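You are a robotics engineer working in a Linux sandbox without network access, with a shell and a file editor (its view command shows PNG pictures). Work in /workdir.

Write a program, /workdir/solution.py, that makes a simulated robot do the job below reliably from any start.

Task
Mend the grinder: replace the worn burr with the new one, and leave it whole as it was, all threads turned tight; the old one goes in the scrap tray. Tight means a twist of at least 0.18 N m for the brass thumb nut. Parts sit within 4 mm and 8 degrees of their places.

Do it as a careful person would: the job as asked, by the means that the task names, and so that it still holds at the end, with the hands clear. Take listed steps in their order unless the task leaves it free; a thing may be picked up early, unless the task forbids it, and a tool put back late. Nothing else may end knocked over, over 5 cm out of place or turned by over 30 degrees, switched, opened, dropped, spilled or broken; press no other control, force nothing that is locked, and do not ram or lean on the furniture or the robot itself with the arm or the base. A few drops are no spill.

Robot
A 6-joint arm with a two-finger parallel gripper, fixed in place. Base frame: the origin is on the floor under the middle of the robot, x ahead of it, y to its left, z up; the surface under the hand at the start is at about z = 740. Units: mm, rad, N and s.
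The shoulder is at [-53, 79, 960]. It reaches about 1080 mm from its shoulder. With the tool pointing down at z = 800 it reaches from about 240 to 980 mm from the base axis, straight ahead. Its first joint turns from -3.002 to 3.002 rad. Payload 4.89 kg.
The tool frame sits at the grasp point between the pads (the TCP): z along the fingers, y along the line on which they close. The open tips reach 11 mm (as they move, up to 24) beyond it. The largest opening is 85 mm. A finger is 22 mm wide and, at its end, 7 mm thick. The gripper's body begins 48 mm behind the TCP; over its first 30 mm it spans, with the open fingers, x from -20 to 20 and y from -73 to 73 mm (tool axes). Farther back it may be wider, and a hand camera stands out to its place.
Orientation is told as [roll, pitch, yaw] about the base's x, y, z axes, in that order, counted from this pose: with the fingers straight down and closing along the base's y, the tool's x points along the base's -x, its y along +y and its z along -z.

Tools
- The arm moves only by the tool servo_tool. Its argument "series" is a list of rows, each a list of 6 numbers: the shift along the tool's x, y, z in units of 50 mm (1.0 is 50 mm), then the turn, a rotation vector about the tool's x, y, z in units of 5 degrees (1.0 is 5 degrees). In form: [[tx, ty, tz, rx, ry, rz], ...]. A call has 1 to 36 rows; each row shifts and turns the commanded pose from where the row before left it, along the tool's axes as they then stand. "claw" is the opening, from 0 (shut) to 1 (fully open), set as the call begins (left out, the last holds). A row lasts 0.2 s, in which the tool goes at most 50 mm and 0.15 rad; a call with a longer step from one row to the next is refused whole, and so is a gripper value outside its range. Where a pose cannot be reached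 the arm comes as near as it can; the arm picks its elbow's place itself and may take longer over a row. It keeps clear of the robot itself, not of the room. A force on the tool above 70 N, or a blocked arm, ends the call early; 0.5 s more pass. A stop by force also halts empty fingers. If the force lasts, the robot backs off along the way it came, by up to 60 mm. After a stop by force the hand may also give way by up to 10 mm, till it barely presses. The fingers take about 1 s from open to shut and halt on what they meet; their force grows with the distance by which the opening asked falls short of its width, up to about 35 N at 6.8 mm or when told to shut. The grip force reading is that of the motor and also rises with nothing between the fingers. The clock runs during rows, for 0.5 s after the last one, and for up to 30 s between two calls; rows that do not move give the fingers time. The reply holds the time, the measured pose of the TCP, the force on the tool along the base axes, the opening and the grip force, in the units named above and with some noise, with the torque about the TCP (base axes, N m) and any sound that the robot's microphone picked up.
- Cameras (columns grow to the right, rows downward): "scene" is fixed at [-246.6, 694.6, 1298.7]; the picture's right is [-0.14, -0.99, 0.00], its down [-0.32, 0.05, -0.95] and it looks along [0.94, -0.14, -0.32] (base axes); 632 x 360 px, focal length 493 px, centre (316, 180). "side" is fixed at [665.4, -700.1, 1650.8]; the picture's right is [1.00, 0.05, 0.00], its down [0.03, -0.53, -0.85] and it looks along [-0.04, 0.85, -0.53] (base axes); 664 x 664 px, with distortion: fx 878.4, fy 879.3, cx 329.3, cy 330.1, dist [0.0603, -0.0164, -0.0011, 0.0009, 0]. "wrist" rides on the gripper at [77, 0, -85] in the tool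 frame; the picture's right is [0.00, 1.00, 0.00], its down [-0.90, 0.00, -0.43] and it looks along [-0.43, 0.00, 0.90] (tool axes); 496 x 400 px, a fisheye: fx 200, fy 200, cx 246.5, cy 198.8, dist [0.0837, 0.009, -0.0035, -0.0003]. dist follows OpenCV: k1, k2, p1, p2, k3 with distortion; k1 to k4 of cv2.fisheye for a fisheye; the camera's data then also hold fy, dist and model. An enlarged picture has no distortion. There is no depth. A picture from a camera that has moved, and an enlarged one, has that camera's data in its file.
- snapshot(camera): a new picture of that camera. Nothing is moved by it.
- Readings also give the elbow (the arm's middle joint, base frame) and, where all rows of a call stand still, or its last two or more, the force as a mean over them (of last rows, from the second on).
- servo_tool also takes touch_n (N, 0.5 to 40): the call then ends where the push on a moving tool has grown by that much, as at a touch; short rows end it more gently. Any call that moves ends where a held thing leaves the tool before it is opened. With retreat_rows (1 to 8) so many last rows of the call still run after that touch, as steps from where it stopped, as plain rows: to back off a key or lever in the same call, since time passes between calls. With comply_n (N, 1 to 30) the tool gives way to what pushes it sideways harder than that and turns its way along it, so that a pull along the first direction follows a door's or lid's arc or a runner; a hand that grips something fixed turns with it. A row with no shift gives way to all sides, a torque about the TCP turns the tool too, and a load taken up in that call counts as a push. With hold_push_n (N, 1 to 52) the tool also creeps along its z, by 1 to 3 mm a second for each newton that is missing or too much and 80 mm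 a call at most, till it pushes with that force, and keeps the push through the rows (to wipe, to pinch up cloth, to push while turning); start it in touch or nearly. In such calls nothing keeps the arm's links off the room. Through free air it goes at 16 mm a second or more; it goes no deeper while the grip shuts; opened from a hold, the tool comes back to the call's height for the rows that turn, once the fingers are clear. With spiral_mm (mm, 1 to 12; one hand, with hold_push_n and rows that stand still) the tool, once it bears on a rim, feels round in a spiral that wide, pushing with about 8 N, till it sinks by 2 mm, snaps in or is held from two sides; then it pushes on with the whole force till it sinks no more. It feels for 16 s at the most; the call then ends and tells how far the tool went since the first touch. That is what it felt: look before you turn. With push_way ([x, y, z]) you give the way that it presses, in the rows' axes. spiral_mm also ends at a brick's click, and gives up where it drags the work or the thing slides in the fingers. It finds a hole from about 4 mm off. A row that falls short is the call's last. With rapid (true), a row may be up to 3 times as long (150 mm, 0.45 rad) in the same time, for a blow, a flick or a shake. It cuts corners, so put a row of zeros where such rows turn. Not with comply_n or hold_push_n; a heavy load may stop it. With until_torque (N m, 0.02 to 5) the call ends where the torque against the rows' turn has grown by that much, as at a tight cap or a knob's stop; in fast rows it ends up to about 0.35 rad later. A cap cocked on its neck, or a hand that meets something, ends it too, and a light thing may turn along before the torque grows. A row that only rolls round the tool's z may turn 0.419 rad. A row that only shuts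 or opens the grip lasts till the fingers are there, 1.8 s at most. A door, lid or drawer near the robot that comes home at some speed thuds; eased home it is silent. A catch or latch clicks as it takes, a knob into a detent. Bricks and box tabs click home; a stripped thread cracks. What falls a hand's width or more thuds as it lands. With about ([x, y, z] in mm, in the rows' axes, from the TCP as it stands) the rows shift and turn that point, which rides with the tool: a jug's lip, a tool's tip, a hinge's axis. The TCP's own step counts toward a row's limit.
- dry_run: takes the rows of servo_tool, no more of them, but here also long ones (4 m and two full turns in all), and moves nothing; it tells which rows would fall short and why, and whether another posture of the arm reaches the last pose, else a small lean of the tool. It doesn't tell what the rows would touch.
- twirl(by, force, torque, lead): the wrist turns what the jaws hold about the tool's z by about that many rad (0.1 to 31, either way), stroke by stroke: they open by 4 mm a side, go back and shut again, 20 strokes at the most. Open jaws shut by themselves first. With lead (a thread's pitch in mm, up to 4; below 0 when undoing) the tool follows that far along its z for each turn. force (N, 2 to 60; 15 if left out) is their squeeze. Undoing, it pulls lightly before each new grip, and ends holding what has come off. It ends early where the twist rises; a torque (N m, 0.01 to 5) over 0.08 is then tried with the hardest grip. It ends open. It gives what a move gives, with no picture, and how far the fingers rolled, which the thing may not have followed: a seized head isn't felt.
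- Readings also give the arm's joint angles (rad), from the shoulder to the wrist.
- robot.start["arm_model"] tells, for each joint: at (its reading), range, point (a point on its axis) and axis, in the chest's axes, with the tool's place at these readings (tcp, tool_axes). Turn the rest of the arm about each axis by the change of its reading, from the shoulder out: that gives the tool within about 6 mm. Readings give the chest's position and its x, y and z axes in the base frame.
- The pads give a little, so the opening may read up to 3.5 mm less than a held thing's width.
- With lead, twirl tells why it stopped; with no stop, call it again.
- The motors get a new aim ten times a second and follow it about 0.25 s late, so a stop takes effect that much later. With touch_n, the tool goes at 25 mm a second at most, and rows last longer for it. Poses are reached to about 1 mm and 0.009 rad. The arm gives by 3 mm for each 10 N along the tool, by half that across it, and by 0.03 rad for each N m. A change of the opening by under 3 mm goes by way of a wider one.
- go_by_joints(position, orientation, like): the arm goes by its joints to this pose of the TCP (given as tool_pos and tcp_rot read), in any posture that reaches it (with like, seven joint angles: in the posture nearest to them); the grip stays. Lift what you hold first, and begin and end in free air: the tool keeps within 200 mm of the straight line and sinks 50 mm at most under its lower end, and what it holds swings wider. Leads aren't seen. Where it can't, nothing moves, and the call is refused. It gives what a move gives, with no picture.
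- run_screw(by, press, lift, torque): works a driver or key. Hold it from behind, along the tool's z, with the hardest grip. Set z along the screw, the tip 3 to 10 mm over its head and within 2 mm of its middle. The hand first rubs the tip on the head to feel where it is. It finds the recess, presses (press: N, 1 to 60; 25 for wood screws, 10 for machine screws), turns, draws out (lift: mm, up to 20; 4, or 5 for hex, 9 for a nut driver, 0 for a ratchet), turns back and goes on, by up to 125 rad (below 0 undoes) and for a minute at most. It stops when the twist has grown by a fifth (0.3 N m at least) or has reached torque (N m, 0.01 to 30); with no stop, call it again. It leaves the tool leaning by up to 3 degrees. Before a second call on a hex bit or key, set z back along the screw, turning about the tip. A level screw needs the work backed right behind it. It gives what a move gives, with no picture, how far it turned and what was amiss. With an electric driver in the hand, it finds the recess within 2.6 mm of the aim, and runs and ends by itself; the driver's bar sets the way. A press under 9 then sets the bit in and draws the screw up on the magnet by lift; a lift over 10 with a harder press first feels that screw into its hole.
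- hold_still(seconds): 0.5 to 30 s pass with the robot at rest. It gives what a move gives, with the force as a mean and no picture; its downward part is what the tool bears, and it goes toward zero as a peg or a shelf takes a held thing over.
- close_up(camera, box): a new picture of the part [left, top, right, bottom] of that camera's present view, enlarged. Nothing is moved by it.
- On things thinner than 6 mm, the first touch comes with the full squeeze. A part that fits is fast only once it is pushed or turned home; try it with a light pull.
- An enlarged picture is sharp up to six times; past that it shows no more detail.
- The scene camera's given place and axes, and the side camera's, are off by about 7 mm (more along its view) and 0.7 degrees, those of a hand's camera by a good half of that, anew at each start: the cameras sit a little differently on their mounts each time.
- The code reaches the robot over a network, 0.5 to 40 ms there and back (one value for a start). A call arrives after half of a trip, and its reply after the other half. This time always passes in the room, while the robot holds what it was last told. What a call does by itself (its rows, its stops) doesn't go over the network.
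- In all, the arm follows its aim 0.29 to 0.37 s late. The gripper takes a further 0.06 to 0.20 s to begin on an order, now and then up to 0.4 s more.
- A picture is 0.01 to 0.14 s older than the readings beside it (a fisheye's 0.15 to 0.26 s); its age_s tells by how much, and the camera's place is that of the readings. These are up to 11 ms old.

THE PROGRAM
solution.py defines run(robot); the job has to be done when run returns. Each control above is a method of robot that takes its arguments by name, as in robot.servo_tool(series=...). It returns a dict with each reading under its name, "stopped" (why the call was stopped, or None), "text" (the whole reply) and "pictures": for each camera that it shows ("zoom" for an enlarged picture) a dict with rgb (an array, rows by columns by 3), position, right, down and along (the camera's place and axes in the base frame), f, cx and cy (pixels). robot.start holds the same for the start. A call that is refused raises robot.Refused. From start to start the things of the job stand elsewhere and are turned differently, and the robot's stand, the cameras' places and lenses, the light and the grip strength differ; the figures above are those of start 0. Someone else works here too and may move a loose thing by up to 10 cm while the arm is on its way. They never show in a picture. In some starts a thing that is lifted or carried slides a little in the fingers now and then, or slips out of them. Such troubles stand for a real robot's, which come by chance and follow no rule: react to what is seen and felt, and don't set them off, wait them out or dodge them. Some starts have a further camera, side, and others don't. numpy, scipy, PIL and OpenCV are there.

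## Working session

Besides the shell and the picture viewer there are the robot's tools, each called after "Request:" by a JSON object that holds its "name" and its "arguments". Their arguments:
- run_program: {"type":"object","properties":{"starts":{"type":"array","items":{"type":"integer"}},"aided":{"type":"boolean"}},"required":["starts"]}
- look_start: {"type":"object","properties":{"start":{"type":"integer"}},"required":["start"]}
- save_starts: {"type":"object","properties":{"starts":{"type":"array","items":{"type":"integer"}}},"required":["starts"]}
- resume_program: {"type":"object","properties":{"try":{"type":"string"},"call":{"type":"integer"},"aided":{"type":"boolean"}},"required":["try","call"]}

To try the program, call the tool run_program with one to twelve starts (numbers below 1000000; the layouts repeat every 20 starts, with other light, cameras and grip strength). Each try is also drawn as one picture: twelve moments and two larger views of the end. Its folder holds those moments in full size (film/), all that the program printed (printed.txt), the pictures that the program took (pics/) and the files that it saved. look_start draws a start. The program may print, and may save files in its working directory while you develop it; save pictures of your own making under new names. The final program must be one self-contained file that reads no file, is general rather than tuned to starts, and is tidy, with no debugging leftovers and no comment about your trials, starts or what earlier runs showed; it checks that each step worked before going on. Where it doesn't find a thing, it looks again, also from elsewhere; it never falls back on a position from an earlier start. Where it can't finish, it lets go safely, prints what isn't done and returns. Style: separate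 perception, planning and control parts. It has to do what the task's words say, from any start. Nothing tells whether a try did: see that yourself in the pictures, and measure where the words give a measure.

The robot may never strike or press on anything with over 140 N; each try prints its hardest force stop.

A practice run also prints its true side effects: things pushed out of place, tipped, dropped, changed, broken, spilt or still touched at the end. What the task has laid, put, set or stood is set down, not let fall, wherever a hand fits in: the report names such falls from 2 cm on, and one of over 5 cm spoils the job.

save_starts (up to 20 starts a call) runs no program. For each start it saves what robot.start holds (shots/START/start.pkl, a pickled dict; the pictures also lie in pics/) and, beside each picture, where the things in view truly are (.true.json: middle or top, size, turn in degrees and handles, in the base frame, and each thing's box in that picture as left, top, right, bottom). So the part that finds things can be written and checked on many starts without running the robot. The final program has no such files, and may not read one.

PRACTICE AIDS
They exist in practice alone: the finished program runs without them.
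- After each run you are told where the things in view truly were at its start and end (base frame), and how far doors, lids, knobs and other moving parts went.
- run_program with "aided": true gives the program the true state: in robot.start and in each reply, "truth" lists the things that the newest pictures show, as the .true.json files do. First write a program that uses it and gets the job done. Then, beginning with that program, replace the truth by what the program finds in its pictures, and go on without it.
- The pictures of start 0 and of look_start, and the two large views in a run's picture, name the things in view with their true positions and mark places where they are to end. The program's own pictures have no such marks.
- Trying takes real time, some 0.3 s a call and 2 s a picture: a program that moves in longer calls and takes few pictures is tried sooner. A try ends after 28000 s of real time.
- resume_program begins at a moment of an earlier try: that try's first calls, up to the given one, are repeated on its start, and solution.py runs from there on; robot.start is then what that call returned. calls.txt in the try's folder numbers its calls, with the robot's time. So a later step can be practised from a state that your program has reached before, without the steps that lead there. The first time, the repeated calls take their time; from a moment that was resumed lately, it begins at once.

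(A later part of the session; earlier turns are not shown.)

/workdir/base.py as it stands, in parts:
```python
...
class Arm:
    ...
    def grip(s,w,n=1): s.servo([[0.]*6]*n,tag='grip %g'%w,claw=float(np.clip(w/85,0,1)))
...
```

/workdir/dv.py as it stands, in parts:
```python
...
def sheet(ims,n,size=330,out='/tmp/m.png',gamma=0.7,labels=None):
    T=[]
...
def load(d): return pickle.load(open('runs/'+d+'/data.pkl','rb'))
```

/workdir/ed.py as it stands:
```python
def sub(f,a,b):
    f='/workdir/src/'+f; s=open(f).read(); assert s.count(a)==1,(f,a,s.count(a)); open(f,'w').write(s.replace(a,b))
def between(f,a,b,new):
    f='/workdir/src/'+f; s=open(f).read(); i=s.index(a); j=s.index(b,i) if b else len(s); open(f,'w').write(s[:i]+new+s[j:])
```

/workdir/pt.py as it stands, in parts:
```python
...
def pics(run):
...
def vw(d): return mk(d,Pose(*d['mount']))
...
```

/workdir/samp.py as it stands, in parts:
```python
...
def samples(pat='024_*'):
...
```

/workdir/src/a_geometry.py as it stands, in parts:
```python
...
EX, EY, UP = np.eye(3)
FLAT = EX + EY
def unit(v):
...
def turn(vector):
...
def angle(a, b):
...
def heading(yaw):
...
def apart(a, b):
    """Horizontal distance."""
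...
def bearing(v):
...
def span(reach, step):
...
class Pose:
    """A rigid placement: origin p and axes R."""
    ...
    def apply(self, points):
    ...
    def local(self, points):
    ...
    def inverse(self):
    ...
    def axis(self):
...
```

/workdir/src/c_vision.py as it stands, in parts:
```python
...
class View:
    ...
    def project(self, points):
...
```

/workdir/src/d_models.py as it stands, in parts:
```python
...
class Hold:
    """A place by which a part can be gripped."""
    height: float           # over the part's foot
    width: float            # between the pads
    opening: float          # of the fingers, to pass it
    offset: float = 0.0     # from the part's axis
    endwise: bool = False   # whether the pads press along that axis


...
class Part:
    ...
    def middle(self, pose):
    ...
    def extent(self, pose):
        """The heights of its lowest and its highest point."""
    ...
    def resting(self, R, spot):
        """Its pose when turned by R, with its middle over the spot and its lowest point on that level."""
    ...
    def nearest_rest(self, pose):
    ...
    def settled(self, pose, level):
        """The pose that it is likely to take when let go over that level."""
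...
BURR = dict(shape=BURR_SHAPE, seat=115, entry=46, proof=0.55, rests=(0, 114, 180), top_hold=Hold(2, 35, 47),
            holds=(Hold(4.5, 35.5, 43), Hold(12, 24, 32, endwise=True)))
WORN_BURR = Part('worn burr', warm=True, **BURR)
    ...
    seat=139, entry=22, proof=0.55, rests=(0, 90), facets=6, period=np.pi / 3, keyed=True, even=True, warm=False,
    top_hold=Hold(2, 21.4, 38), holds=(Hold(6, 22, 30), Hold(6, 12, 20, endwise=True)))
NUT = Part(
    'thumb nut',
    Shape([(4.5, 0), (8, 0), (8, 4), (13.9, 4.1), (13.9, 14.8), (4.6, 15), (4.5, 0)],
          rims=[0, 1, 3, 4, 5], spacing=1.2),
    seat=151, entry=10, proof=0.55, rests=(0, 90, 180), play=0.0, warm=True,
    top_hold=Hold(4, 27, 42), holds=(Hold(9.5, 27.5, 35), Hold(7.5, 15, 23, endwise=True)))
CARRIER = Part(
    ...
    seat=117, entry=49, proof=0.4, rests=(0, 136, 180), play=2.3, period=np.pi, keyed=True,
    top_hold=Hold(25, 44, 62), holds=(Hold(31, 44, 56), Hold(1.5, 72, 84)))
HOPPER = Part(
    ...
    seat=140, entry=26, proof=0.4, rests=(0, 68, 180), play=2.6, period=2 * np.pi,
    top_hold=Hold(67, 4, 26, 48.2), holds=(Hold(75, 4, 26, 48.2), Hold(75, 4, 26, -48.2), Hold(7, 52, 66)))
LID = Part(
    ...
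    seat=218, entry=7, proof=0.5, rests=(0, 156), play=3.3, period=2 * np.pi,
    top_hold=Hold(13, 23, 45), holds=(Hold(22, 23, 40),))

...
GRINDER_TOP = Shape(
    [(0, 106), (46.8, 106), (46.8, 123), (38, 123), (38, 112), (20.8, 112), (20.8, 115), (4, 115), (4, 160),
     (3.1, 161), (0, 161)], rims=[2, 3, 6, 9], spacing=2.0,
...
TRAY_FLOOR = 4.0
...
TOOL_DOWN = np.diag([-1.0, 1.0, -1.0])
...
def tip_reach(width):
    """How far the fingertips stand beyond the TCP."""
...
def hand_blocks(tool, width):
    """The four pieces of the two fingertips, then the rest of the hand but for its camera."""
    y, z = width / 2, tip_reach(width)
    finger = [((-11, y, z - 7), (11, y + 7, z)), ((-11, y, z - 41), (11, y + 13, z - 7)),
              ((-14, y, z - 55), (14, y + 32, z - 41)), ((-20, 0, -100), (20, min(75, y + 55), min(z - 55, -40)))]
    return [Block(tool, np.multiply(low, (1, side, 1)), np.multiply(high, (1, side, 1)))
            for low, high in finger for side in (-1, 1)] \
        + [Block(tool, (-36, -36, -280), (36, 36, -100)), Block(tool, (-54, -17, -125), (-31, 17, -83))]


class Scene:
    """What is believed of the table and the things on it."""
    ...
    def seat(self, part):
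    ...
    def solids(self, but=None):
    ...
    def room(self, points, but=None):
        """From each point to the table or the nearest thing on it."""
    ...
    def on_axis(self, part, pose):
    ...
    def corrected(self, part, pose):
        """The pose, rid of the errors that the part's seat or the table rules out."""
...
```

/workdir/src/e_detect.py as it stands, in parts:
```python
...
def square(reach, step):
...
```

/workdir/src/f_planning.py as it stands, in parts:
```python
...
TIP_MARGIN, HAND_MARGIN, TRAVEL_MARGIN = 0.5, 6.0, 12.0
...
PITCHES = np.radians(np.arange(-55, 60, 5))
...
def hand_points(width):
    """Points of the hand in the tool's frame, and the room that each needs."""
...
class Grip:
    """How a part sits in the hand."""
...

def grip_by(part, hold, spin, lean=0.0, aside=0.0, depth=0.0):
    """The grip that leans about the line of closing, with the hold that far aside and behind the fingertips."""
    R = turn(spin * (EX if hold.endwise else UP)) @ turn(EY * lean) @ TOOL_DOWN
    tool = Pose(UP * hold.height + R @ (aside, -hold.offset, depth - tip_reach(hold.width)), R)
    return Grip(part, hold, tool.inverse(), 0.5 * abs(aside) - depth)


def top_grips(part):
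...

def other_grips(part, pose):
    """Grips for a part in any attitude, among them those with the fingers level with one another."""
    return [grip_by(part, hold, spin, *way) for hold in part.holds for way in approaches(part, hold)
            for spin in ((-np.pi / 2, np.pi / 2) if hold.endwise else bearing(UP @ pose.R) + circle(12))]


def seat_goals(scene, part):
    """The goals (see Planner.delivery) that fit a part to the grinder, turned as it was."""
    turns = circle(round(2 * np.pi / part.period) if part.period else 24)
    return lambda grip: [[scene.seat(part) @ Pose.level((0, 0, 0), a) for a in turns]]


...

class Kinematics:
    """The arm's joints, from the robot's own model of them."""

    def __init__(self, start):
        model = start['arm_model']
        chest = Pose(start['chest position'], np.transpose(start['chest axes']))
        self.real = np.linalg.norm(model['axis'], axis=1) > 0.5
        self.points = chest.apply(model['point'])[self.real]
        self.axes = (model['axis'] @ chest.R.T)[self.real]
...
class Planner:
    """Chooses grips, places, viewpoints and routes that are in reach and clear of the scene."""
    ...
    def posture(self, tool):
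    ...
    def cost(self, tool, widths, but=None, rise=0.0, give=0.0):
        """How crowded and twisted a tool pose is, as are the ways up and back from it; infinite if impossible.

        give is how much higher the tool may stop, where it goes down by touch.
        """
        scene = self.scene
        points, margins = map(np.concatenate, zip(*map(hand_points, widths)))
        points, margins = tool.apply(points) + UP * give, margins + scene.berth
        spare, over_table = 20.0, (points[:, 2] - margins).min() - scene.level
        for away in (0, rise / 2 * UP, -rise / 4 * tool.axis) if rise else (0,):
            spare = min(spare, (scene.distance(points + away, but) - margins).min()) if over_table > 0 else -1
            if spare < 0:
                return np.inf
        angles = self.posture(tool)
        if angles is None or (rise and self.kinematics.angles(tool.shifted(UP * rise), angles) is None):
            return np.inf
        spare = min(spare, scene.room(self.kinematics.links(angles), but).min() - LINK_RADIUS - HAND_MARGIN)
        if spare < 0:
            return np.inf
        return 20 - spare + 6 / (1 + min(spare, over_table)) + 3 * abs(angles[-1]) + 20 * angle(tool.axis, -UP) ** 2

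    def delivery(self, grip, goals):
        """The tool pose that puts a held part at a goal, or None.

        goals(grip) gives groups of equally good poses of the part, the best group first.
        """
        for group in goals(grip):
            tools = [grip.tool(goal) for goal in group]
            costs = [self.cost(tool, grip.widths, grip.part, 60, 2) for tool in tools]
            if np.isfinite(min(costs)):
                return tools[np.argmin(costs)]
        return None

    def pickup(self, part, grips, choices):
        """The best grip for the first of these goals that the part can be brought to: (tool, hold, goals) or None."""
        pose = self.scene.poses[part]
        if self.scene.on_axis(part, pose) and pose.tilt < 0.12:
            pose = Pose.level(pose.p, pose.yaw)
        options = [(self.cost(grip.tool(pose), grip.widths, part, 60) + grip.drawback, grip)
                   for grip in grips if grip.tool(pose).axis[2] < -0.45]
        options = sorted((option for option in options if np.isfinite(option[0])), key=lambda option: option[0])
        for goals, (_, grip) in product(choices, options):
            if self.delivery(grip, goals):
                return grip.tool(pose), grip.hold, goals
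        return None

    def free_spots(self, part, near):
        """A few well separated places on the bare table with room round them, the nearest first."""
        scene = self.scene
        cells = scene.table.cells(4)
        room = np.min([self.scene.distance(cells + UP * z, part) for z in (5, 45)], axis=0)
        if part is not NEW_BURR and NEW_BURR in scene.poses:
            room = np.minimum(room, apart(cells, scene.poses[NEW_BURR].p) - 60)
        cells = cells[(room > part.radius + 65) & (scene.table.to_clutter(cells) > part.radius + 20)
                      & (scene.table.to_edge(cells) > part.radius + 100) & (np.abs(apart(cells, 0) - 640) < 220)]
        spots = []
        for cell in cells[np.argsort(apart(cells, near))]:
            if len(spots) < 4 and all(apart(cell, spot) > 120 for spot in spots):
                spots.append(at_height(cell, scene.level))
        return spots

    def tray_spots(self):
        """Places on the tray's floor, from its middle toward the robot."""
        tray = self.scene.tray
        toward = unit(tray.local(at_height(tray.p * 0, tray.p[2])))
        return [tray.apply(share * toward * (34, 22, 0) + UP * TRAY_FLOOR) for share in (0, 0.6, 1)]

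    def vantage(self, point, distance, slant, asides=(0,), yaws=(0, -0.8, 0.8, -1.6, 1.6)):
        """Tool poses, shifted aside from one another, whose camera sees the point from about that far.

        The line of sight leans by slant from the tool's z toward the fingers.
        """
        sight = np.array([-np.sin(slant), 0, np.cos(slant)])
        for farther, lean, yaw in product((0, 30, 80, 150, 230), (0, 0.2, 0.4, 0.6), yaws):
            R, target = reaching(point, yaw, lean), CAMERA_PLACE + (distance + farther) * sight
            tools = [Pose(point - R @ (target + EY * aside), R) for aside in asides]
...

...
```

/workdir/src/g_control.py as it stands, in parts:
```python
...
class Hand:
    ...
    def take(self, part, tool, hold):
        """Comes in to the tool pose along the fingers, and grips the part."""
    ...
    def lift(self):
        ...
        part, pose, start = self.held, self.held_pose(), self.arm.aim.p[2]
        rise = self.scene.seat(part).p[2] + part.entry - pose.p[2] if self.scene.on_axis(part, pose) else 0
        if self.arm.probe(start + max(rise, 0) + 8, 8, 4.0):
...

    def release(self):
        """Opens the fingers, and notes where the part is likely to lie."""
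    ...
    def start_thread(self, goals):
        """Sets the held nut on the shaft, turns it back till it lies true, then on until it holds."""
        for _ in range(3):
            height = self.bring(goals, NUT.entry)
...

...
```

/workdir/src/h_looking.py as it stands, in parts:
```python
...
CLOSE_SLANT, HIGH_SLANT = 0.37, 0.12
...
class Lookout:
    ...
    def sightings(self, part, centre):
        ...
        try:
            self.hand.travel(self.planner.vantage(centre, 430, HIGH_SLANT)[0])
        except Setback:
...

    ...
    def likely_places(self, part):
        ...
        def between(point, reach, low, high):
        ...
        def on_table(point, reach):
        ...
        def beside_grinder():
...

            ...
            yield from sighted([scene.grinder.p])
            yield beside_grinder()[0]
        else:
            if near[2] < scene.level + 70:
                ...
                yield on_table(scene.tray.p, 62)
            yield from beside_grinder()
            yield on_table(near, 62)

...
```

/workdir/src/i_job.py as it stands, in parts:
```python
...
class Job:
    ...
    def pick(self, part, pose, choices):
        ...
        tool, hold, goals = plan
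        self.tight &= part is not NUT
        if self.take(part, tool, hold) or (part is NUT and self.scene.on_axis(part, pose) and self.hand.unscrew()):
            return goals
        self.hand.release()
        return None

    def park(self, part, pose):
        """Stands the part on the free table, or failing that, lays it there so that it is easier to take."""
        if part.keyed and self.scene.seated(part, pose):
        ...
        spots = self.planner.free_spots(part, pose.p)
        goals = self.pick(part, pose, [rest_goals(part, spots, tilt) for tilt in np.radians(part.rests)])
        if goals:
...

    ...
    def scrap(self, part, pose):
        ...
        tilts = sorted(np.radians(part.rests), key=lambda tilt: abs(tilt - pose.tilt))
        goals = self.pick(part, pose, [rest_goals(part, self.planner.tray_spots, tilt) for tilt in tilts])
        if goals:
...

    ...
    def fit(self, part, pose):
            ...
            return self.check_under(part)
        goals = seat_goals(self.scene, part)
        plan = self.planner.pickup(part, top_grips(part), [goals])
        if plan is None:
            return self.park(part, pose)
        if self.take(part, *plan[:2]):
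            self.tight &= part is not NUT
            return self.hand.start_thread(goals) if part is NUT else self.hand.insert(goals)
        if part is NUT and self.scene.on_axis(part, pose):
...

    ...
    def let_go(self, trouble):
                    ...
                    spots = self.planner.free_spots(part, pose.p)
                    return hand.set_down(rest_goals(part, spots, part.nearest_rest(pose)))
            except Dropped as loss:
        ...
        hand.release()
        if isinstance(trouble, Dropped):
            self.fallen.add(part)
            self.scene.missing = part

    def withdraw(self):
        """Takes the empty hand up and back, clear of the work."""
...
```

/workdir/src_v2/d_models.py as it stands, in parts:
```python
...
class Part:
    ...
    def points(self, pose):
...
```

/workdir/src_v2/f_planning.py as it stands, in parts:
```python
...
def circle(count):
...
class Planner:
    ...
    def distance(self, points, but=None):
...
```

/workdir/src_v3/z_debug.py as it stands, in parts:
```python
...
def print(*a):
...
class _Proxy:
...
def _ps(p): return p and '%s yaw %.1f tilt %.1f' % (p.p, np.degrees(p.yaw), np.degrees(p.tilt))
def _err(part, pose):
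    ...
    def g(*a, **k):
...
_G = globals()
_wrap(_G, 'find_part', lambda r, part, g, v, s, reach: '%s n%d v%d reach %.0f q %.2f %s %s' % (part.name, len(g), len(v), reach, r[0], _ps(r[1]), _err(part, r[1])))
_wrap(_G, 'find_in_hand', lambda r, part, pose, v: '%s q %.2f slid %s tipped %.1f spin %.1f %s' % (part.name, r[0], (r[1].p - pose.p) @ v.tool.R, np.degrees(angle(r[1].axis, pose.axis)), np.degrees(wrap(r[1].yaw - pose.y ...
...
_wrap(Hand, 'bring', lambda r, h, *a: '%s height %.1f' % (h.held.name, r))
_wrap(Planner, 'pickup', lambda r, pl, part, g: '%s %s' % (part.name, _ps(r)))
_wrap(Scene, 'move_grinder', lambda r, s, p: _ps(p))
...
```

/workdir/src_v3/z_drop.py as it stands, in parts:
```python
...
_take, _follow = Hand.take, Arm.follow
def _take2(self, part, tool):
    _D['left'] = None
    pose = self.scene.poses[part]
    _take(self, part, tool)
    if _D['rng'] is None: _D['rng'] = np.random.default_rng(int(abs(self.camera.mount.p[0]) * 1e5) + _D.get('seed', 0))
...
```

```bash
cd /workdir && python3 - <<'E'
from ed import *
between('f_planning.py','def seat_goals(','class Kinematics','''def seat_goals(scene, grip):
    """The goals (see Planner.delivery) that fit a part to the grinder, turned as it was."""
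    turns = circle(round(2 * np.pi / grip.part.period) if grip.part.period else 24)
    yield [scene.seat(grip.part) @ Pose.level((0, 0, 0), a) for a in turns]


def rest_goals(spots, tilt, grip):
    """The goals that leave a part on one of the spots at that tilt, and not with its top away from the robot."""
    part, level = grip.part, np.sin(tilt) < 0.1
    held = [Pose(R=turn(EY * pitch) @ TOOL_DOWN @ grip.pose.R) for pitch in sorted(PITCHES, key=abs)]
    held = [pose for pose in held if abs(pose.tilt - tilt) < (part.lean if level else np.radians(12))]
    for pose in sorted(held, key=lambda pose: round(abs(pose.tilt - tilt), 1))[:7]:
        steep = grip.tool(pose).axis[2] > -0.9
        for spot, gap in product(spots, (0, 4, 8) if steep else (0,)):
            group = [part.resting(turn(UP * way) @ pose.R, spot + UP * gap) for way in circle(12)]
            yield [goal for goal in group if level or goal.axis @ unit(spot * FLAT) < 0.2]


def tray_goals(scene, tilt, grip):
    """The goals that leave a part in the tray, in its middle or nearer the robot."""
    toward = unit(scene.tray.local(UP * scene.level)) * (34, 22, 0)
    return rest_goals([scene.tray.apply(share * toward + UP * TRAY_FLOOR) for share in (0, 0.6, 1)], tilt, grip)


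''')
between('f_planning.py','    def tray_spots(','    def vantage(','')
sub('i_job.py','[rest_goals(part, spots, tilt) for tilt in np.radians(part.rests)]','[partial(rest_goals, spots, tilt) for tilt in np.radians(part.rests)]')
sub('i_job.py','rest_goals(part, self.planner.tray_spots, tilt)','partial(tray_goals, self.scene, tilt)')
sub('i_job.py','rest_goals(part, spots, part.nearest_rest(pose))','partial(rest_goals, spots, part.nearest_rest(pose))')
sub('i_job.py','''        goals = seat_goals(self.scene, part)
        plan = self.planner.pickup(part, top_grips(part), [goals])
        if plan is None:
            return self.park(part, pose)
        if self.take(part, *plan[:2]):
            self.tight &= part is not NUT
            return''','''        goals = partial(seat_goals, self.scene)
        plan = self.planner.pickup(part, top_grips(part), [goals])
        if plan is None or (part is NUT and self.tight):
            return self.park(part, pose)
        if self.take(part, *plan[:2]):
            return''')
sub('i_job.py','''        self.tight &= part is not NUT
        if self.take(part, tool''','''        self.tight = self.tight and part is not NUT
        if self.take(part, tool''')
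sub('i_job.py','''        hand.release()
        if isinstance(trouble, Dropped):
            self.fallen.add(part)
            self.scene.missing = part
''','''        if isinstance(trouble, Dropped):
            self.fallen.add(part)
            self.scene.missing = part
        hand.release()
''')
sub('g_control.py',"rise = self.scene.seat(part).p[2] + part.entry - pose.p[2] if self.scene.on_axis(part, pose) else 0","rise = 0 if self.scene.on_table(part, pose) else self.scene.seat(part).p[2] + part.entry - part.extent(pose)[0]")
sub('h_looking.py','self.planner.vantage(centre, 430, HIGH_SLANT)','self.planner.vantage(centre + UP * 110, 320, HIGH_SLANT)')
sub('h_looking.py','            yield beside_grinder()[0]\n','            yield from beside_grinder()\n')
s=open('src/z_debug.py').read()
s=s.replace("lambda r, part, g, v, s, reach: '%s n%d v%d reach %.0f q %.2f %s %s' % (part.name, len(g), len(v), reach, r[0], _ps(r[1]), _err(part, r[1])))","lambda r, part, g, v, s: '%s v%d q %.2f %s %s' % (part.name, len(v), r[0], _ps(r[1]), _err(part, r[1])))\n_wrap(_G, 'find_anyhow', lambda r, part, v, s, m, reach: '%s v%d at %s reach %.0f q %.2f G%s %s %s' % (part.name, len(v), s.grinder.local(m).round(), reach[0], r[0], r[1] and s.grinder.local(part.middle(r[1])).round(), _ps(r[1]), _err(part, r[1])))")
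s=s.replace("lambda r, pl, part, g: '%s %s' % (part.name, _ps(r)))","lambda r, pl, part, g, c: '%s n%d %s' % (part.name, len(g), r and (_ps(r[0]), r[1].width, 'choice', c.index(r[2]))))")
open('src/z_debug.py','w').write(s)
s=open('src/z_drop.py').read()
s=s.replace("_take2(self, part, tool)","_take2(self, part, tool, hold)").replace("_take(self, part, tool)","_take(self, part, tool, hold)")
open('src/z_drop.py','w').write(s)
E
cat > t20.py <<'E'
# planner on the observed rest states
from samp import *
ref=pickle.load(open('ref.pkl','rb'))
import pt
for k,(run,part,S,far,near,c,t) in enumerate(samples('02[234]*')):
    if (run,part.name) not in ref or k%2!=int(sys.argv[1]): continue
    st=pickle.load(open('shots/%d/start.pkl'%(int(run[9:])%20),'rb')); pl=Planner(S,Kinematics(st))
    pose=Pose(*ref[run,part.name])
    if part.even and pose.tilt>np.pi/2: pose=pose@Pose(UP*part.height,turn(EX*np.pi))
    pose=S.corrected(part,pose); out=[]; t0=time.time()
    cells=S.grinder.p+square(400,20); room=np.min([S.distance(cells+UP*z,part) for z in (5,45)],axis=0)
    cells=cells[(room>part.radius+65)&(np.abs(apart(cells,0)-640)<220)]; spots=[]
    for cell in cells[np.argsort(apart(cells,pose.p))]:
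        if len(spots)<4 and all(apart(cell,s)>120 for s in spots): spots.append(cell)
    for step in range(4):
        S.poses[part]=pose
        ch=[partial(rest_goals,spots,a) for a in np.radians(part.rests)]
        plan=pl.pickup(part,top_grips(part),ch[:1]) or pl.pickup(part,other_grips(part,pose),ch)
        if not plan: out.append('NONE'); break
        tool,hold,goals=plan; g=Grip(part,hold,tool.inverse()@pose); d=pl.delivery(g,goals); P=d@g.pose
        sp=(S.room(tool.apply(np.vstack([hand_points(w)[0] for w in g.widths])),part)).min()
        out.append('%s w%.0f p%.0f sp%.1f > p%.0f t%.0f gap%.0f'%('top' if hold is part.top_hold else 'E' if hold.endwise else 'D',hold.width,np.degrees(angle(tool.axis,-UP)),sp,np.degrees(angle(d.axis,-UP)),np.degrees(P.tilt),part.extent(P)[0]-S.level))
        pose=part.settled(P,S.level)
        if pose.tilt<0.1: break
    print(run[1:3],run[9:],part.name[-7:],S.grinder.local(c).round().astype(int).tolist(),t,' | '.join(out),'%.0fs'%(time.time()-t0),flush=True)
E
(timeout 570 python3 t20.py 0 > /tmp/a.txt 2>&1 &) ; timeout 570 python3 t20.py 1 > /tmp/b.txt 2>&1; sleep 5; cat /tmp/a.txt /tmp/b.txt
```

```text
22 0 hopper [134, 14, 43] 180 D w52 p51 sp58.2 > p55 t75 gap0 | D w52 p2 sp18.4 > p55 t15 gap0 37s
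22 11 carrier [-7, 8, 161] 43 D w44 p26 sp13.1 > p50 t20 gap0 17s
22 14 carrier [-178, 23, 24] 156 D w72 p17 sp24.0 > p35 t135 gap-0 | D w72 p6 sp34.3 > p5 t135 gap-0 | D w72 p6 sp34.3 > p5 t135 gap0 | D w72 p6 sp34.3 > p5 t135 gap0 24s
22 2 carrier [17, 46, 147] 49 top w44 p49 sp28.0 > p0 t0 gap0 2s
22 6 carrier [5, -3, 162] 35 top w44 p35 sp13.3 > p0 t0 gap0 2s
23 0 rn burr [88, 49, 13] 180 D w36 p20 sp8.7 > p45 t115 gap0 | D w36 p34 sp6.1 > p50 t30 gap8 25s
23 11 umb nut [37, -24, 131] 180 D w28 p30 sp1.2 > p55 t95 gap4 | D w28 p0 sp5.9 > p0 t90 gap0 | D w28 p0 sp5.9 > p0 t90 gap0 | D w28 p0 sp5.9 > p0 t90 gap0 34s
23 13 auger [-28, -2, 121] 90 NONE 4s
23 14 auger [29, -2, 123] 59 NONE 6s
23 18 auger [143, 33, 6] 0 top w21 p0 sp2.0 > p0 t0 gap0 1s
23 2 rn burr [-2, 27, 130] 128 D w36 p48 sp5.9 > p50 t30 gap8 13s
23 4 rn burr [83, -78, 16] 90 NONE 2s
23 6 auger [-26, -14, 124] 58 NONE 7s
24 100 umb nut [-38, 217, 14] 90 NONE 4s
24 101 auger [25, -13, 129] 128 D w22 p8 sp0.6 > p55 t5 gap-0 8s
24 102 rn burr [14, -16, 133] 17 top w35 p17 sp0.5 > p0 t0 gap0 1s
24 103 umb nut [-87, 9, 13] 90 NONE 2s
24 104 umb nut [-270, 60, 13] 90 D w28 p11 sp5.2 > p55 t25 gap8 7s
24 106 umb nut [-145, -36, 7] 0 top w27 p0 sp4.0 > p0 t0 gap0 1s
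22 0 carrier [81, -90, 21] 172 D w72 p15 sp18.7 > p35 t135 gap0 | D w44 p46 sp2.6 > p55 t35 gap0 10s
22 13 carrier [185, -25, 17] 180 D w72 p0 sp21.8 > p45 t135 gap0 | D w72 p4 sp33.6 > p5 t135 gap0 | D w72 p4 sp33.6 > p5 t135 gap-0 | D w72 p4 sp33.6 > p5 t135 gap-0 24s
22 2 hopper [-232, -135, 42] 68 D w4 p28 sp41.8 > p40 t0 gap0 13s
22 4 carrier [-5, 36, 161] 50 D w44 p19 sp32.8 > p50 t20 gap0 17s
22 9 lid [17, -11, 239] 0 top w23 p0 sp13.9 > p0 t0 gap0 2s
23 0 ew burr [9, 19, 133] 16 top w35 p16 sp0.8 > p0 t0 gap0 1s
23 13 umb nut [197, 88, 13] 90 D w28 p11 sp4.0 > p55 t25 gap8 10s
23 14 umb nut [93, 17, 7] 180 D w28 p10 sp1.1 > p10 t180 gap0 | D w28 p0 sp1.5 > p0 t180 gap0 | D w28 p0 sp1.5 > p0 t180 gap0 | D w28 p0 sp1.5 > p0 t180 gap0 11s
23 15 rn burr [-20, -16, 130] 123 D w36 p43 sp4.9 > p55 t25 gap8 13s
23 18 rn burr [3, -44, 136] 0 top w35 p0 sp3.2 > p0 t0 gap0 1s
23 3 auger [-34, 25, 130] 0 top w21 p0 sp3.0 > p0 t0 gap0 1s
23 4 auger [15, 140, 5] 0 top w21 p0 sp2.0 > p0 t0 gap0 1s
23 4 ew burr [-23, -13, 128] 125 D w36 p45 sp4.5 > p55 t25 gap8 14s
23 9 umb nut [44, -46, 117] 0 top w27 p1 sp6.2 > p0 t0 gap0 1s
24 100 auger [-21, 20, 122] 90 NONE 6s
24 102 auger [-100, -79, 12] 90 D w22 p20 sp3.6 > p20 t90 gap0 | D w22 p10 sp1.2 > p55 t25 gap4 13s
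24 103 carrier [-25, 121, 26] 141 D w72 p34 sp11.8 > p15 t135 gap0 | D w72 p4 sp33.6 > p5 t135 gap0 | D w72 p4 sp33.6 > p5 t135 gap-0 | D w72 p4 sp33.6 > p5 t135 gap-0 14s
24 103 auger [-24, 18, 126] 29 D w22 p9 sp0.5 > p15 t5 gap0 8s
24 104 auger [28, 9, 123] 54 NONE 7s
24 105 carrier [-158, 46, 23] 162 D w72 p8 sp19.8 > p35 t135 gap0 | D w44 p46 sp2.6 > p55 t35 gap0 9s
24 106 auger [-4, -26, 122] 107 NONE 5s
24 108 umb nut [104, 60, 7] 180 D w28 p10 sp0.7 > p10 t180 gap0 | D w28 p0 sp1.5 > p0 t180 gap0 | D w28 p0 sp1.5 > p0 t180 gap0 | D w28 p0 sp1.5 > p0 t180 gap0 8s
24 109 umb nut [27, 13, 127] 0 top w27 p1 sp1.2 > p0 t0 gap0 1s
24 111 auger [-39, -19, 131] 0 top w21 p0 sp3.5 > p0 t0 gap0 1s
```

```bash
cd /workdir && python3 - <<'E'
from ed import *
sub('d_models.py','''    offset: float = 0.0     # from the part's axis
''','''    leeway: float = 0.0     # how much higher or lower it may be
    offset: float = 0.0     # from the part's axis
''')
sub('d_models.py','Hold(4.5, 35.5, 43), Hold(12, 24, 32, endwise=True)','Hold(4.5, 35.5, 42, 2), Hold(12, 24, 31, endwise=True)')
sub('d_models.py','Hold(6, 22, 30), Hold(6, 12, 20, endwise=True)','Hold(6, 22, 28, 4), Hold(6, 12, 18, endwise=True)')
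sub('d_models.py','Hold(9.5, 27.5, 35), Hold(7.5, 15, 23, endwise=True)','Hold(9.5, 27.5, 34, 3.5), Hold(7.5, 15, 21, endwise=True)')
sub('d_models.py','Hold(31, 44, 56), Hold(1.5, 72, 84)','Hold(30, 44, 54, 2), Hold(3, 72, 84, 1)')
sub('d_models.py','''    top_hold=Hold(67, 4, 26, 48.2), holds=(Hold(75, 4, 26, 48.2), Hold(75, 4, 26, -48.2), Hold(7, 52, 66)))''','''    top_hold=Hold(67, 4, 26, offset=48.2),
    holds=(Hold(74, 4, 26, offset=48.2), Hold(74, 4, 26, offset=-48.2), Hold(8, 52, 66, 2)))''')
sub('d_models.py','Hold(22, 23, 40),','Hold(21, 23, 40, 3),')
between('f_planning.py','def grip_by(','class Kinematics','''def grip_by(part, hold, spin, lean=0.0, slide=0.0, aside=0.0, depth=0.0):
    """The grip that leans about the line of closing, with the hold that far aside and behind the fingertips."""
    R = turn(spin * (EX if hold.endwise else UP)) @ turn(EY * lean) @ TOOL_DOWN
    ahead = depth - 7 * hold.endwise - tip_reach(hold.width)
    tool = Pose(UP * (hold.height + slide) + R @ (aside, -hold.offset, ahead), R)
    return Grip(part, hold, tool.inverse(), depth and 14 / depth + 0.03 * aside ** 2 + 0.3 * abs(slide))


def top_grips(part):
    return [grip_by(part, part.top_hold, spin) for spin in circle(part.facets)]


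@lru_cache(maxsize=None)
def approaches(part, hold, lean):
    """The (slide, aside, depth) by which a leaning hand gets at a hold without meeting the rest of the part."""
    coming = np.vstack([hand_points(hold.opening)[0] - UP * back for back in (0, 10, 25)])

    def clear(way):
        solid = part.solid(grip_by(part, hold, np.pi / 2, lean, *way).pose)
        return solid.distance(hand_points(hold.width)[0]).min() > -1.5 and solid.distance(coming).min() > 1
    return list(filter(clear, product({-hold.leeway, 0, hold.leeway}, span(8, 4), (2.5, 5, 8))))


def other_grips(scene, part, pose):
    """For each direction from which the part can be gripped as it lies, the grip that suits its surroundings."""
    for hold, lean in product(part.holds, circle(36)):
        tips = np.vstack([block.points(4) for block in hand_blocks(Pose(), hold.opening)[:2]])
        for spin in (-np.pi / 2, np.pi / 2) if hold.endwise else bearing(UP @ pose.R) + circle(24):
            if grip_by(part, hold, spin, lean).tool(pose).axis[2] < -0.45 and approaches(part, hold, lean):
                grips = [grip_by(part, hold, spin, lean, *way) for way in approaches(part, hold, lean)]
                room = scene.room(np.array([grip.tool(pose).apply(tips) for grip in grips]), part).min(1)
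                under = np.maximum([-grip.pose.local(tips)[:, 2].min() for grip in grips], 0)
                costs = np.array([grip.drawback for grip in grips]) + 0.3 * under + tightness(room - TIP_MARGIN)
                yield grips[costs.argmin()]


def tightness(spare):
    return np.where(spare < 0, np.inf, 8 / (1 + np.abs(spare)))


def seat_goals(scene, grip):
    """The goals (see Planner.delivery) that fit a part to the grinder, turned as it was."""
    turns = circle(round(2 * np.pi / grip.part.period) if grip.part.period else 24)
    yield 0.0, (scene.seat(grip.part) @ Pose.level((0, 0, 0), a) for a in turns)


def rest_goals(spots, tilt, grip):
    """The goals that leave a part on one of the spots at that tilt, and not with its top away from the robot."""
    part, level, options = grip.part, np.sin(tilt) < 0.1, []
    for pitch in PITCHES:
        R = turn(EY * pitch) @ TOOL_DOWN @ grip.pose.R
        off = abs(angle(R[:, 2], UP) - tilt)
        if off < (part.lean if level else np.radians(12)):
            options.append((20 * pitch ** 2 + 200 * off ** 2, pitch, R))
    for strain, pitch, R in sorted(options, key=lambda option: option[0])[:5]:
        for spot, gap in product(spots, (0, 4, 8, 12) if abs(pitch) > 0.2 else (0,)):
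            group = (part.resting(turn(UP * way) @ R, spot + UP * gap) for way in circle(12))
            yield strain, (goal for goal in group if level or goal.axis @ unit(spot * FLAT) < 0.2)


def tray_goals(scene, tilt, grip):
    """The goals that leave a part in the tray, in its middle or nearer the robot."""
    toward = unit(scene.tray.local(UP * scene.level)) * (34, 22, 0)
    return rest_goals([scene.tray.apply(share * toward + UP * TRAY_FLOOR) for share in (0, 0.6, 1)], tilt, grip)


''')
sub('f_planning.py','''        if spare < 0:
            return np.inf
        return 20 - spare + 6 / (1 + min(spare, over_table)) + 3 * abs''','''        return 20 - spare + tightness(min(spare, over_table)) + 3 * abs''')
between('f_planning.py','    def delivery(','    def free_spots(','''    def delivery(self, grip, goals):
        """The tool pose that puts a held part at a goal, or None.

        goals(grip) gives groups of equally good poses of the part, each with its strain, the least first.
        """
        for _, group in goals(grip):
            tools = [grip.tool(goal) for goal in group]
            costs = [self.cost(tool, grip.widths, grip.part, 60, 2) for tool in tools]
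            if np.isfinite(min(costs)):
                return tools[np.argmin(costs)]
        return None

    def pickup(self, part, grips, choices):
        """The best grip for the first of these goals that the part can be brought to: (tool, hold, goals) or None."""
        pose = self.scene.poses[part]
        if self.scene.on_axis(part, pose) and pose.tilt < 0.12:
            pose = Pose.level(pose.p, pose.yaw)
        options = [(self.cost(grip.tool(pose), grip.widths, part, 60) + grip.drawback, grip) for grip in grips]
        for goals in choices:
            totals = [(cost + next(goals(grip), [np.inf])[0], grip) for cost, grip in options if np.isfinite(cost)]
            for total, grip in sorted(totals, key=lambda option: option[0])[:30]:
                if np.isfinite(total) and self.delivery(grip, goals):
                    return grip.tool(pose), grip.hold, goals
        return None

''')
sub('i_job.py','other_grips(part, pose)','other_grips(self.scene, part, pose)')
s=open('src/z_debug.py').read()
s=s.replace("'%s n%d %s' % (part.name, len(g), r and","'%s %s %s' % (part.name, 'top' if isinstance(g, list) else 'any', r and")
open('src/z_debug.py','w').write(s)
s=open('t20.py').read().replace('other_grips(part,pose)','other_grips(S,part,pose)').replace("    print(run[1:3]","    if not out[0].startswith('top'): print(run[1:3]").replace('range(4)','range(3)')
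open('t20.py','w').write(s)
E
(timeout 570 python3 t20.py 0 > /tmp/a.txt 2>&1 &) ; timeout 570 python3 t20.py 1 > /tmp/b.txt 2>&1; sleep 5; cat /tmp/a.txt /tmp/b.txt
```

```text
22 0 hopper [134, 14, 43] 180 D w52 p61 sp52.3 > p45 t75 gap0 | top w4 p68 sp47.8 > p0 t0 gap0 19s
22 11 carrier [-7, 8, 161] 43 D w44 p24 sp10.5 > p20 t0 gap0 17s
22 14 carrier [-178, 23, 24] 156 D w72 p9 sp28.6 > p15 t135 gap0 | D w72 p53 sp16.5 > p55 t35 gap-0 21s
23 0 rn burr [88, 49, 13] 180 D w36 p30 sp7.6 > p35 t115 gap0 | D w36 p54 sp5.3 > p50 t10 gap12 20s
23 11 umb nut [37, -24, 131] 180 D w28 p50 sp3.0 > p35 t95 gap0 | D w28 p25 sp2.3 > p55 t15 gap0 18s
23 13 auger [-28, -2, 121] 90 NONE 6s
23 14 auger [29, -2, 123] 59 D w22 p29 sp1.0 > p25 t5 gap0 7s
23 2 rn burr [-2, 27, 130] 128 D w36 p58 sp4.3 > p50 t20 gap12 11s
23 4 rn burr [83, -78, 16] 90 NONE 4s
23 6 auger [-26, -14, 124] 58 D w22 p18 sp0.6 > p35 t5 gap0 6s
24 100 umb nut [-38, 217, 14] 90 NONE 5s
24 101 auger [25, -13, 129] 128 D w22 p12 sp2.0 > p35 t5 gap0 10s
24 103 umb nut [-87, 9, 13] 90 NONE 4s
24 104 umb nut [-270, 60, 13] 90 D w28 p43 sp2.7 > p45 t5 gap8 8s
24 108 auger [4, -29, 122] 123 D w22 p17 sp0.5 > p35 t5 gap-0 7s
24 110 umb nut [27, 14, 129] 156 D w28 p35 sp2.5 > p25 t95 gap0 | E w15 p6 sp11.8 > p0 t90 gap0 | E w15 p0 sp12.9 > p0 t90 gap-0 26s
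22 0 carrier [81, -90, 21] 172 D w72 p34 sp18.8 > p15 t135 gap0 | D w72 p46 sp30.7 > p55 t35 gap0 19s
22 13 carrier [185, -25, 17] 180 D w72 p10 sp26.8 > p30 t140 gap0 | D w72 p46 sp23.3 > p55 t35 gap0 19s
22 4 carrier [-5, 36, 161] 50 D w44 p23 sp27.8 > p25 t5 gap0 17s
23 13 umb nut [197, 88, 13] 90 D w28 p26 sp2.2 > p50 t20 gap4 8s
23 14 umb nut [93, 17, 7] 180 D w28 p40 sp3.6 > p45 t95 gap4 | D w28 p33 sp2.7 > p55 t5 gap4 16s
23 15 rn burr [-20, -16, 130] 123 D w36 p63 sp4.3 > p55 t5 gap12 10s
23 4 ew burr [-23, -13, 128] 125 D w36 p55 sp4.1 > p55 t15 gap8 9s
24 100 auger [-21, 20, 122] 90 NONE 8s
24 102 auger [-100, -79, 12] 90 E w12 p13 sp7.7 > p0 t90 gap0 | D w22 p30 sp3.2 > p50 t10 gap12 17s
24 103 carrier [-25, 121, 26] 141 D w72 p28 sp14.7 > p5 t135 gap0 | D w44 p46 sp2.6 > p55 t35 gap0 17s
24 103 auger [-24, 18, 126] 29 D w22 p9 sp3.2 > p20 t0 gap0 12s
24 104 auger [28, 9, 123] 54 D w22 p14 sp1.2 > p35 t5 gap0 10s
24 105 carrier [-158, 46, 23] 162 D w72 p12 sp21.7 > p15 t135 gap0 | D w72 p46 sp30.7 > p55 t35 gap0 18s
24 106 auger [-4, -26, 122] 107 NONE 7s
24 108 umb nut [104, 60, 7] 180 D w28 p40 sp3.2 > p45 t95 gap4 | D w28 p25 sp2.3 > p50 t20 gap4 18s
```

```bash
cd /workdir && cat > t21.py <<'E'
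from samp import *
ref=pickle.load(open('ref.pkl','rb'))
for run,part,S,far,near,c,t in samples('02[34]*'):
    if (run[9:],part.name) not in [('13','auger'),('100','auger'),('106','auger'),('4','worn burr'),('100','thumb nut'),('103','thumb nut')]: continue
    st=pickle.load(open('shots/%d/start.pkl'%(int(run[9:])%20),'rb')); pl=Planner(S,Kinematics(st))
    pose=Pose(*ref[run,part.name])
    if part.even and pose.tilt>np.pi/2: pose=pose@Pose(UP*part.height,turn(EX*np.pi))
    pose=S.corrected(part,pose); S.poses[part]=pose
    print(run,part.name,S.grinder.local(part.middle(pose)).round(1),'axis',(pose.axis@S.grinder.R).round(2),'self room %.1f'%S.room(part.solid(pose).points(2),part).min())
    rows=[]
    for g in other_grips(S,part,pose):
        T=g.tool(pose); pts,m=map(np.concatenate,zip(*map(hand_points,g.widths))); P=T.apply(pts)
        ds=[(s.distance(P)-m) for s in S.solids(part)]+[P[:,2]-S.level-m]; k=np.argmin([d.min() for d in ds]); i=ds[k].argmin()
        rows.append((ds[k][i],g.hold.endwise,np.degrees(angle(T.axis,-UP)).round(),k,pts[i].round(),pl.posture(T) is not None,pl.cost(T,g.widths,part,60)))
    for r in sorted(rows,key=lambda r:-r[0])[:3]: print('    %.1f'%r[0],*r[1:])
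E
python3 t21.py
```

```text
023_start13 auger [-27.6  -2.  120.7] axis [0.97 0.26 0.  ] self room -2.2
    -2.5 False 42.0 3 [-4. 21. 24.] True inf
    -2.5 False 50.0 3 [11. 21. 20.] True inf
    -3.2 False 20.0 3 [  4. -21.  24.] True inf
023_start4 worn burr [ 83.  -78.6  18. ] axis [-0.93 -0.36 -0.01] self room 0.0
    -3.8 False 45.0 12 [ 54.  20. -82.] True inf
    -4.1 False 49.0 16 [ 11. -28.  22.] True inf
    -4.5 False 31.0 12 [-20. -18. -70.] True inf
024_start100 thumb nut [-38.2 217.7  14. ] axis [-0.28 -0.96 -0.01] self room 0.0
    6.9 True 30.0 16 [-11. -14.  24.] False inf
    6.9 True 30.0 16 [11. 14. 24.] False inf
    6.8 True 60.0 16 [-11. -14.  24.] False inf
024_start100 auger [-20.4  19.6 120.2] axis [ 0.72 -0.7   0.  ] self room -2.8
    -1.8 False 30.0 3 [  4. -21.  24.] True inf
    -2.0 False 30.0 10 [-11. -11.  24.] True inf
    -2.3 False 40.0 10 [ 11. -11.  24.] False inf
024_start103 thumb nut [-87.3   9.6  14. ] axis [-0.27  0.96 -0.01] self room 0.0
    -0.6 True 25.0 12 [-11. -24.  17.] True inf
    -0.6 True 25.0 12 [11. 24. 17.] True inf
    -1.3 False 42.0 16 [ 11. -24.  23.] False inf
024_start106 auger [ -4.  -26.2 122.5] axis [ 0.14 -0.95  0.28] self room -1.8
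    -1.0 False 39.0 3 [-4. 21. 24.] True inf
    -2.2 False 16.0 3 [  4. -18.  24.] True inf
    -2.5 False 54.0 3 [11. 21. 20.] True inf
```

```bash
cd /workdir && python3 - <<'E'
from pt import *
D=pics('024_start104')
c=[d for d in D.values() if d['tag']=='close_up' and 20<d['w']<46]
print([(d['n'],d['w']) for d in c])
ims=[]
for d in [c[0],c[-1]]:
    v=vw(d); T=Pose(d['p'],d['R']); w=d['w']; z=tip_reach(w)
    # rectify the plane x=11
    ys=np.arange(w/2-6,w/2+30,0.06); zs=np.arange(z-42,z+4,0.06)
    P=np.stack(np.broadcast_arrays(11.0,ys[None,:],zs[:,None]),-1); uv=v.project(T.apply(P)).astype(np.float32)
    im=cv2.remap(v.rgb,uv[...,0],uv[...,1],cv2.INTER_LINEAR); im=(255*(im/255.)**0.45).astype(np.uint8)
    for y in (0,7,13): x=int((6+y)/0.06); im[::6,x]=(0,255,0)
    for q in (0,7,14,21,28,35): r=int((42-q)/0.06); im[r,::6]=(255,0,0)
    ims.append(im)
sheet(ims,2,size=640,gamma=1)
E
```

```text
[(38, 23.0), (76, 42.4)]
```

View /tmp/m.png

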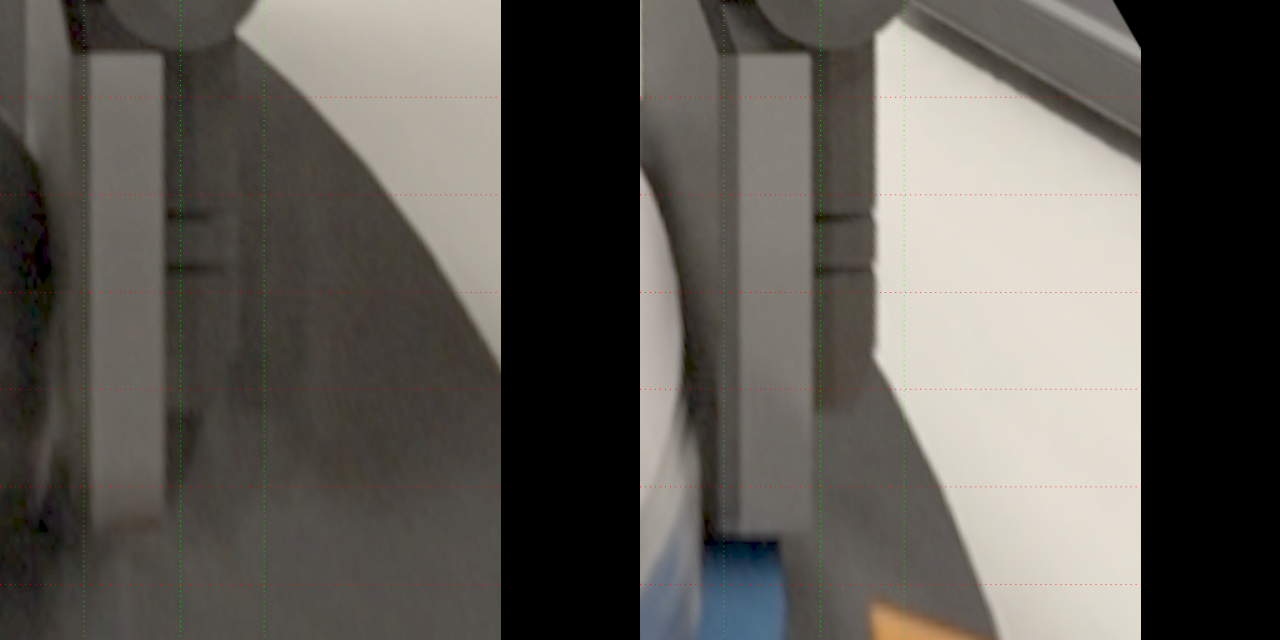

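```bash
cd /workdir && python3 - <<'E'
from ed import *
sub('d_models.py',"((-11, y, z - 7), (11, y + 7, z)), ((-11, y, z - 41), (11, y + 13, z - 7))","((-11, y, z - 12), (11, y + 7, z)), ((-11, y, z - 41), (11, y + 13, z - 12))")
sub('d_models.py',"(38, 112), (20.8, 112)","(38, 110), (20.8, 110)")
s=open('t21.py').read().replace("key=lambda r:-r[0])[:3]","key=lambda r:-r[0]+50*(not r[5]))[:2]")
open('t21.py','w').write(s)
E
python3 t21.py
cat > t22.py <<'E'
# righting of a part on its side on the open table, by direction and distance
from pt import *
st=pickle.load(open('shots/0/start.pkl','rb')); S=Scene(); S.grinder=Pose((0,900,740)); pl=Planner(S,Kinematics(st))
part=NUT
for r in (480,800):
    out=[]
    for way in np.arange(0,360,45):
        spot=heading(0.3)*r+UP*740
        pose=part.resting(turn(UP*(0.3+np.radians(way)))@turn(EY*np.pi/2),spot); S.poses={part:pose}
        goals=partial(rest_goals,[heading(0.3)*640+UP*740],0.0)
        plan=pl.pickup(part,other_grips(S,part,pose),[goals])
        if not plan: out.append('%d NONE'%way); continue
        tool,hold,goals=plan; g=Grip(part,hold,tool.inverse()@pose); d=pl.delivery(g,goals); P=d@g.pose
        out.append('%d p%.0f>p%.0f t%.0f g%.0f'%(way,np.degrees(angle(tool.axis,-UP)),np.degrees(angle(d.axis,-UP)),np.degrees(P.tilt),part.extent(P)[0]-740))
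    print(r,out,flush=True)
E
python3 t22.py
```

```text
023_start13 auger [-27.6  -2.  120.7] axis [0.97 0.26 0.  ] self room -0.2
    -2.5 False 42.0 3 [-4. 21. 24.] True inf
    -2.5 False 50.0 3 [11. 21. 18.] True inf
023_start4 worn burr [ 83.  -78.6  18. ] axis [-0.93 -0.36 -0.01] self room 0.0
    -3.8 False 45.0 12 [ 54.  20. -82.] True inf
    -4.1 False 49.0 16 [ 11. -28.  22.] True inf
024_start100 thumb nut [-38.2 217.7  14. ] axis [-0.28 -0.96 -0.01] self room 0.0
    -5.2 False 36.0 9 [  0.  46. -17.] True inf
    -5.6 False 49.0 16 [ 20. -72. -40.] True inf
024_start100 auger [-20.4  19.6 120.2] axis [ 0.72 -0.7   0.  ] self room -0.8
    -1.8 False 30.0 3 [  4. -21.  24.] True inf
    -2.0 False 30.0 10 [-11. -11.  24.] True inf
024_start103 thumb nut [-87.3   9.6  14. ] axis [-0.27  0.96 -0.01] self room 0.0
    -0.6 True 25.0 12 [-11. -24.  12.] True inf
    -0.6 True 25.0 12 [11. 24. 12.] True inf
024_start106 auger [ -4.  -26.2 122.5] axis [ 0.14 -0.95  0.28] self room 0.2
    -1.0 False 39.0 3 [-4. 21. 24.] True inf
    -2.2 False 16.0 3 [  4. -18.  24.] True inf
480 ['0 p40>p45 t5 g0', '45 p40>p45 t5 g0', '90 p40>p45 t5 g0', '135 p40>p45 t5 g0', '180 p20>p55 t15 g-0', '225 p30>p55 t5 g4', '270 p40>p45 t5 g0', '315 p40>p45 t5 g0']
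800 ['0 p30>p50 t10 g8', '45 p40>p45 t5 g0', '90 p40>p45 t5 g0', '135 p40>p45 t5 g0', '180 p40>p45 t5 g0', '225 p40>p45 t5 g0', '270 p40>p45 t5 g0', '315 p40>p45 t5 g0']
```

```bash
cd /workdir && cat > t23.py <<'E'
from samp import *
ref=pickle.load(open('ref.pkl','rb'))
for run,part,S,far,near,c,t in samples('02[34]*'):
    if (run[9:],part.name) not in [('13','auger'),('100','auger'),('106','auger')]: continue
    pose=Pose(*ref[run,part.name]); hold=part.holds[0]; rows=[]
    tips=np.vstack([hand_points(w)[0][hand_points(w)[1]<1] for w in (hold.width,hold.opening)]); tips=tips[tips[:,2]>-5]
    sol=[s for s in S.solids(part) if s.distance(part.middle(pose)[None])[0]<40]
    for spin in bearing(UP@pose.R)+np.radians([-15,-8,0,8,15]):
      for lean in circle(36):
        if grip_by(part,hold,spin,lean).tool(pose).axis[2]>-0.45: continue
        for way in product((-4,-2,0,2,4),(-8,-6,-4,0,4,6,8),(1,2.5,4)):
            g=grip_by(part,hold,spin,lean,*way); P=g.tool(pose).apply(tips)
            ds=[s.distance(P) for s in sol]; k=np.argmin([d.min() for d in ds]); i=ds[k].argmin()
            rows.append((ds[k][i],way[2],round(np.degrees(spin-bearing(UP@pose.R))),round(np.degrees(lean)),way,k,tips[i].round(),S.grinder.local(P[i]).round()))
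    print(run)
    for dep in (1,2.5,4):
        r=max([r for r in rows if r[1]==dep],key=lambda r:r[0]); print('   %.1f'%r[0],*r[2:])
E
python3 t23.py
```

```text
023_start13
   0.0 -8 120 (-2, 8, 1) 1 [  4. -18.  24.] [-31. -22. 123.]
   -0.5 0 120 (-4, 8, 2.5) 1 [ 0. 18. 24.] [-36.  14. 123.]
   -0.8 -8 120 (-4, 8, 4) 1 [  7. -18.  24.] [-34. -23. 122.]
024_start100
   0.9 0 60 (4, -6, 1) 2 [ 11. -11.   5.] [ -0.  15. 134.]
   0.5 0 50 (2, -8, 2.5) 1 [  0. -18.  24.] [-12.  37. 123.]
   -0.5 0 50 (4, -8, 4) 1 [  0. -21.  24.] [ -9.  38. 123.]
024_start106
   1.2 8 80 (0, -8, 1) 1 [-4. 21. 24.] [ 18. -34. 124.]
   0.2 8 80 (2, -8, 2.5) 1 [-4. 21. 24.] [ 18. -33. 122.]
   -0.5 8 80 (0, -6, 4) 1 [  4. -18.  24.] [-22. -32. 122.]
```

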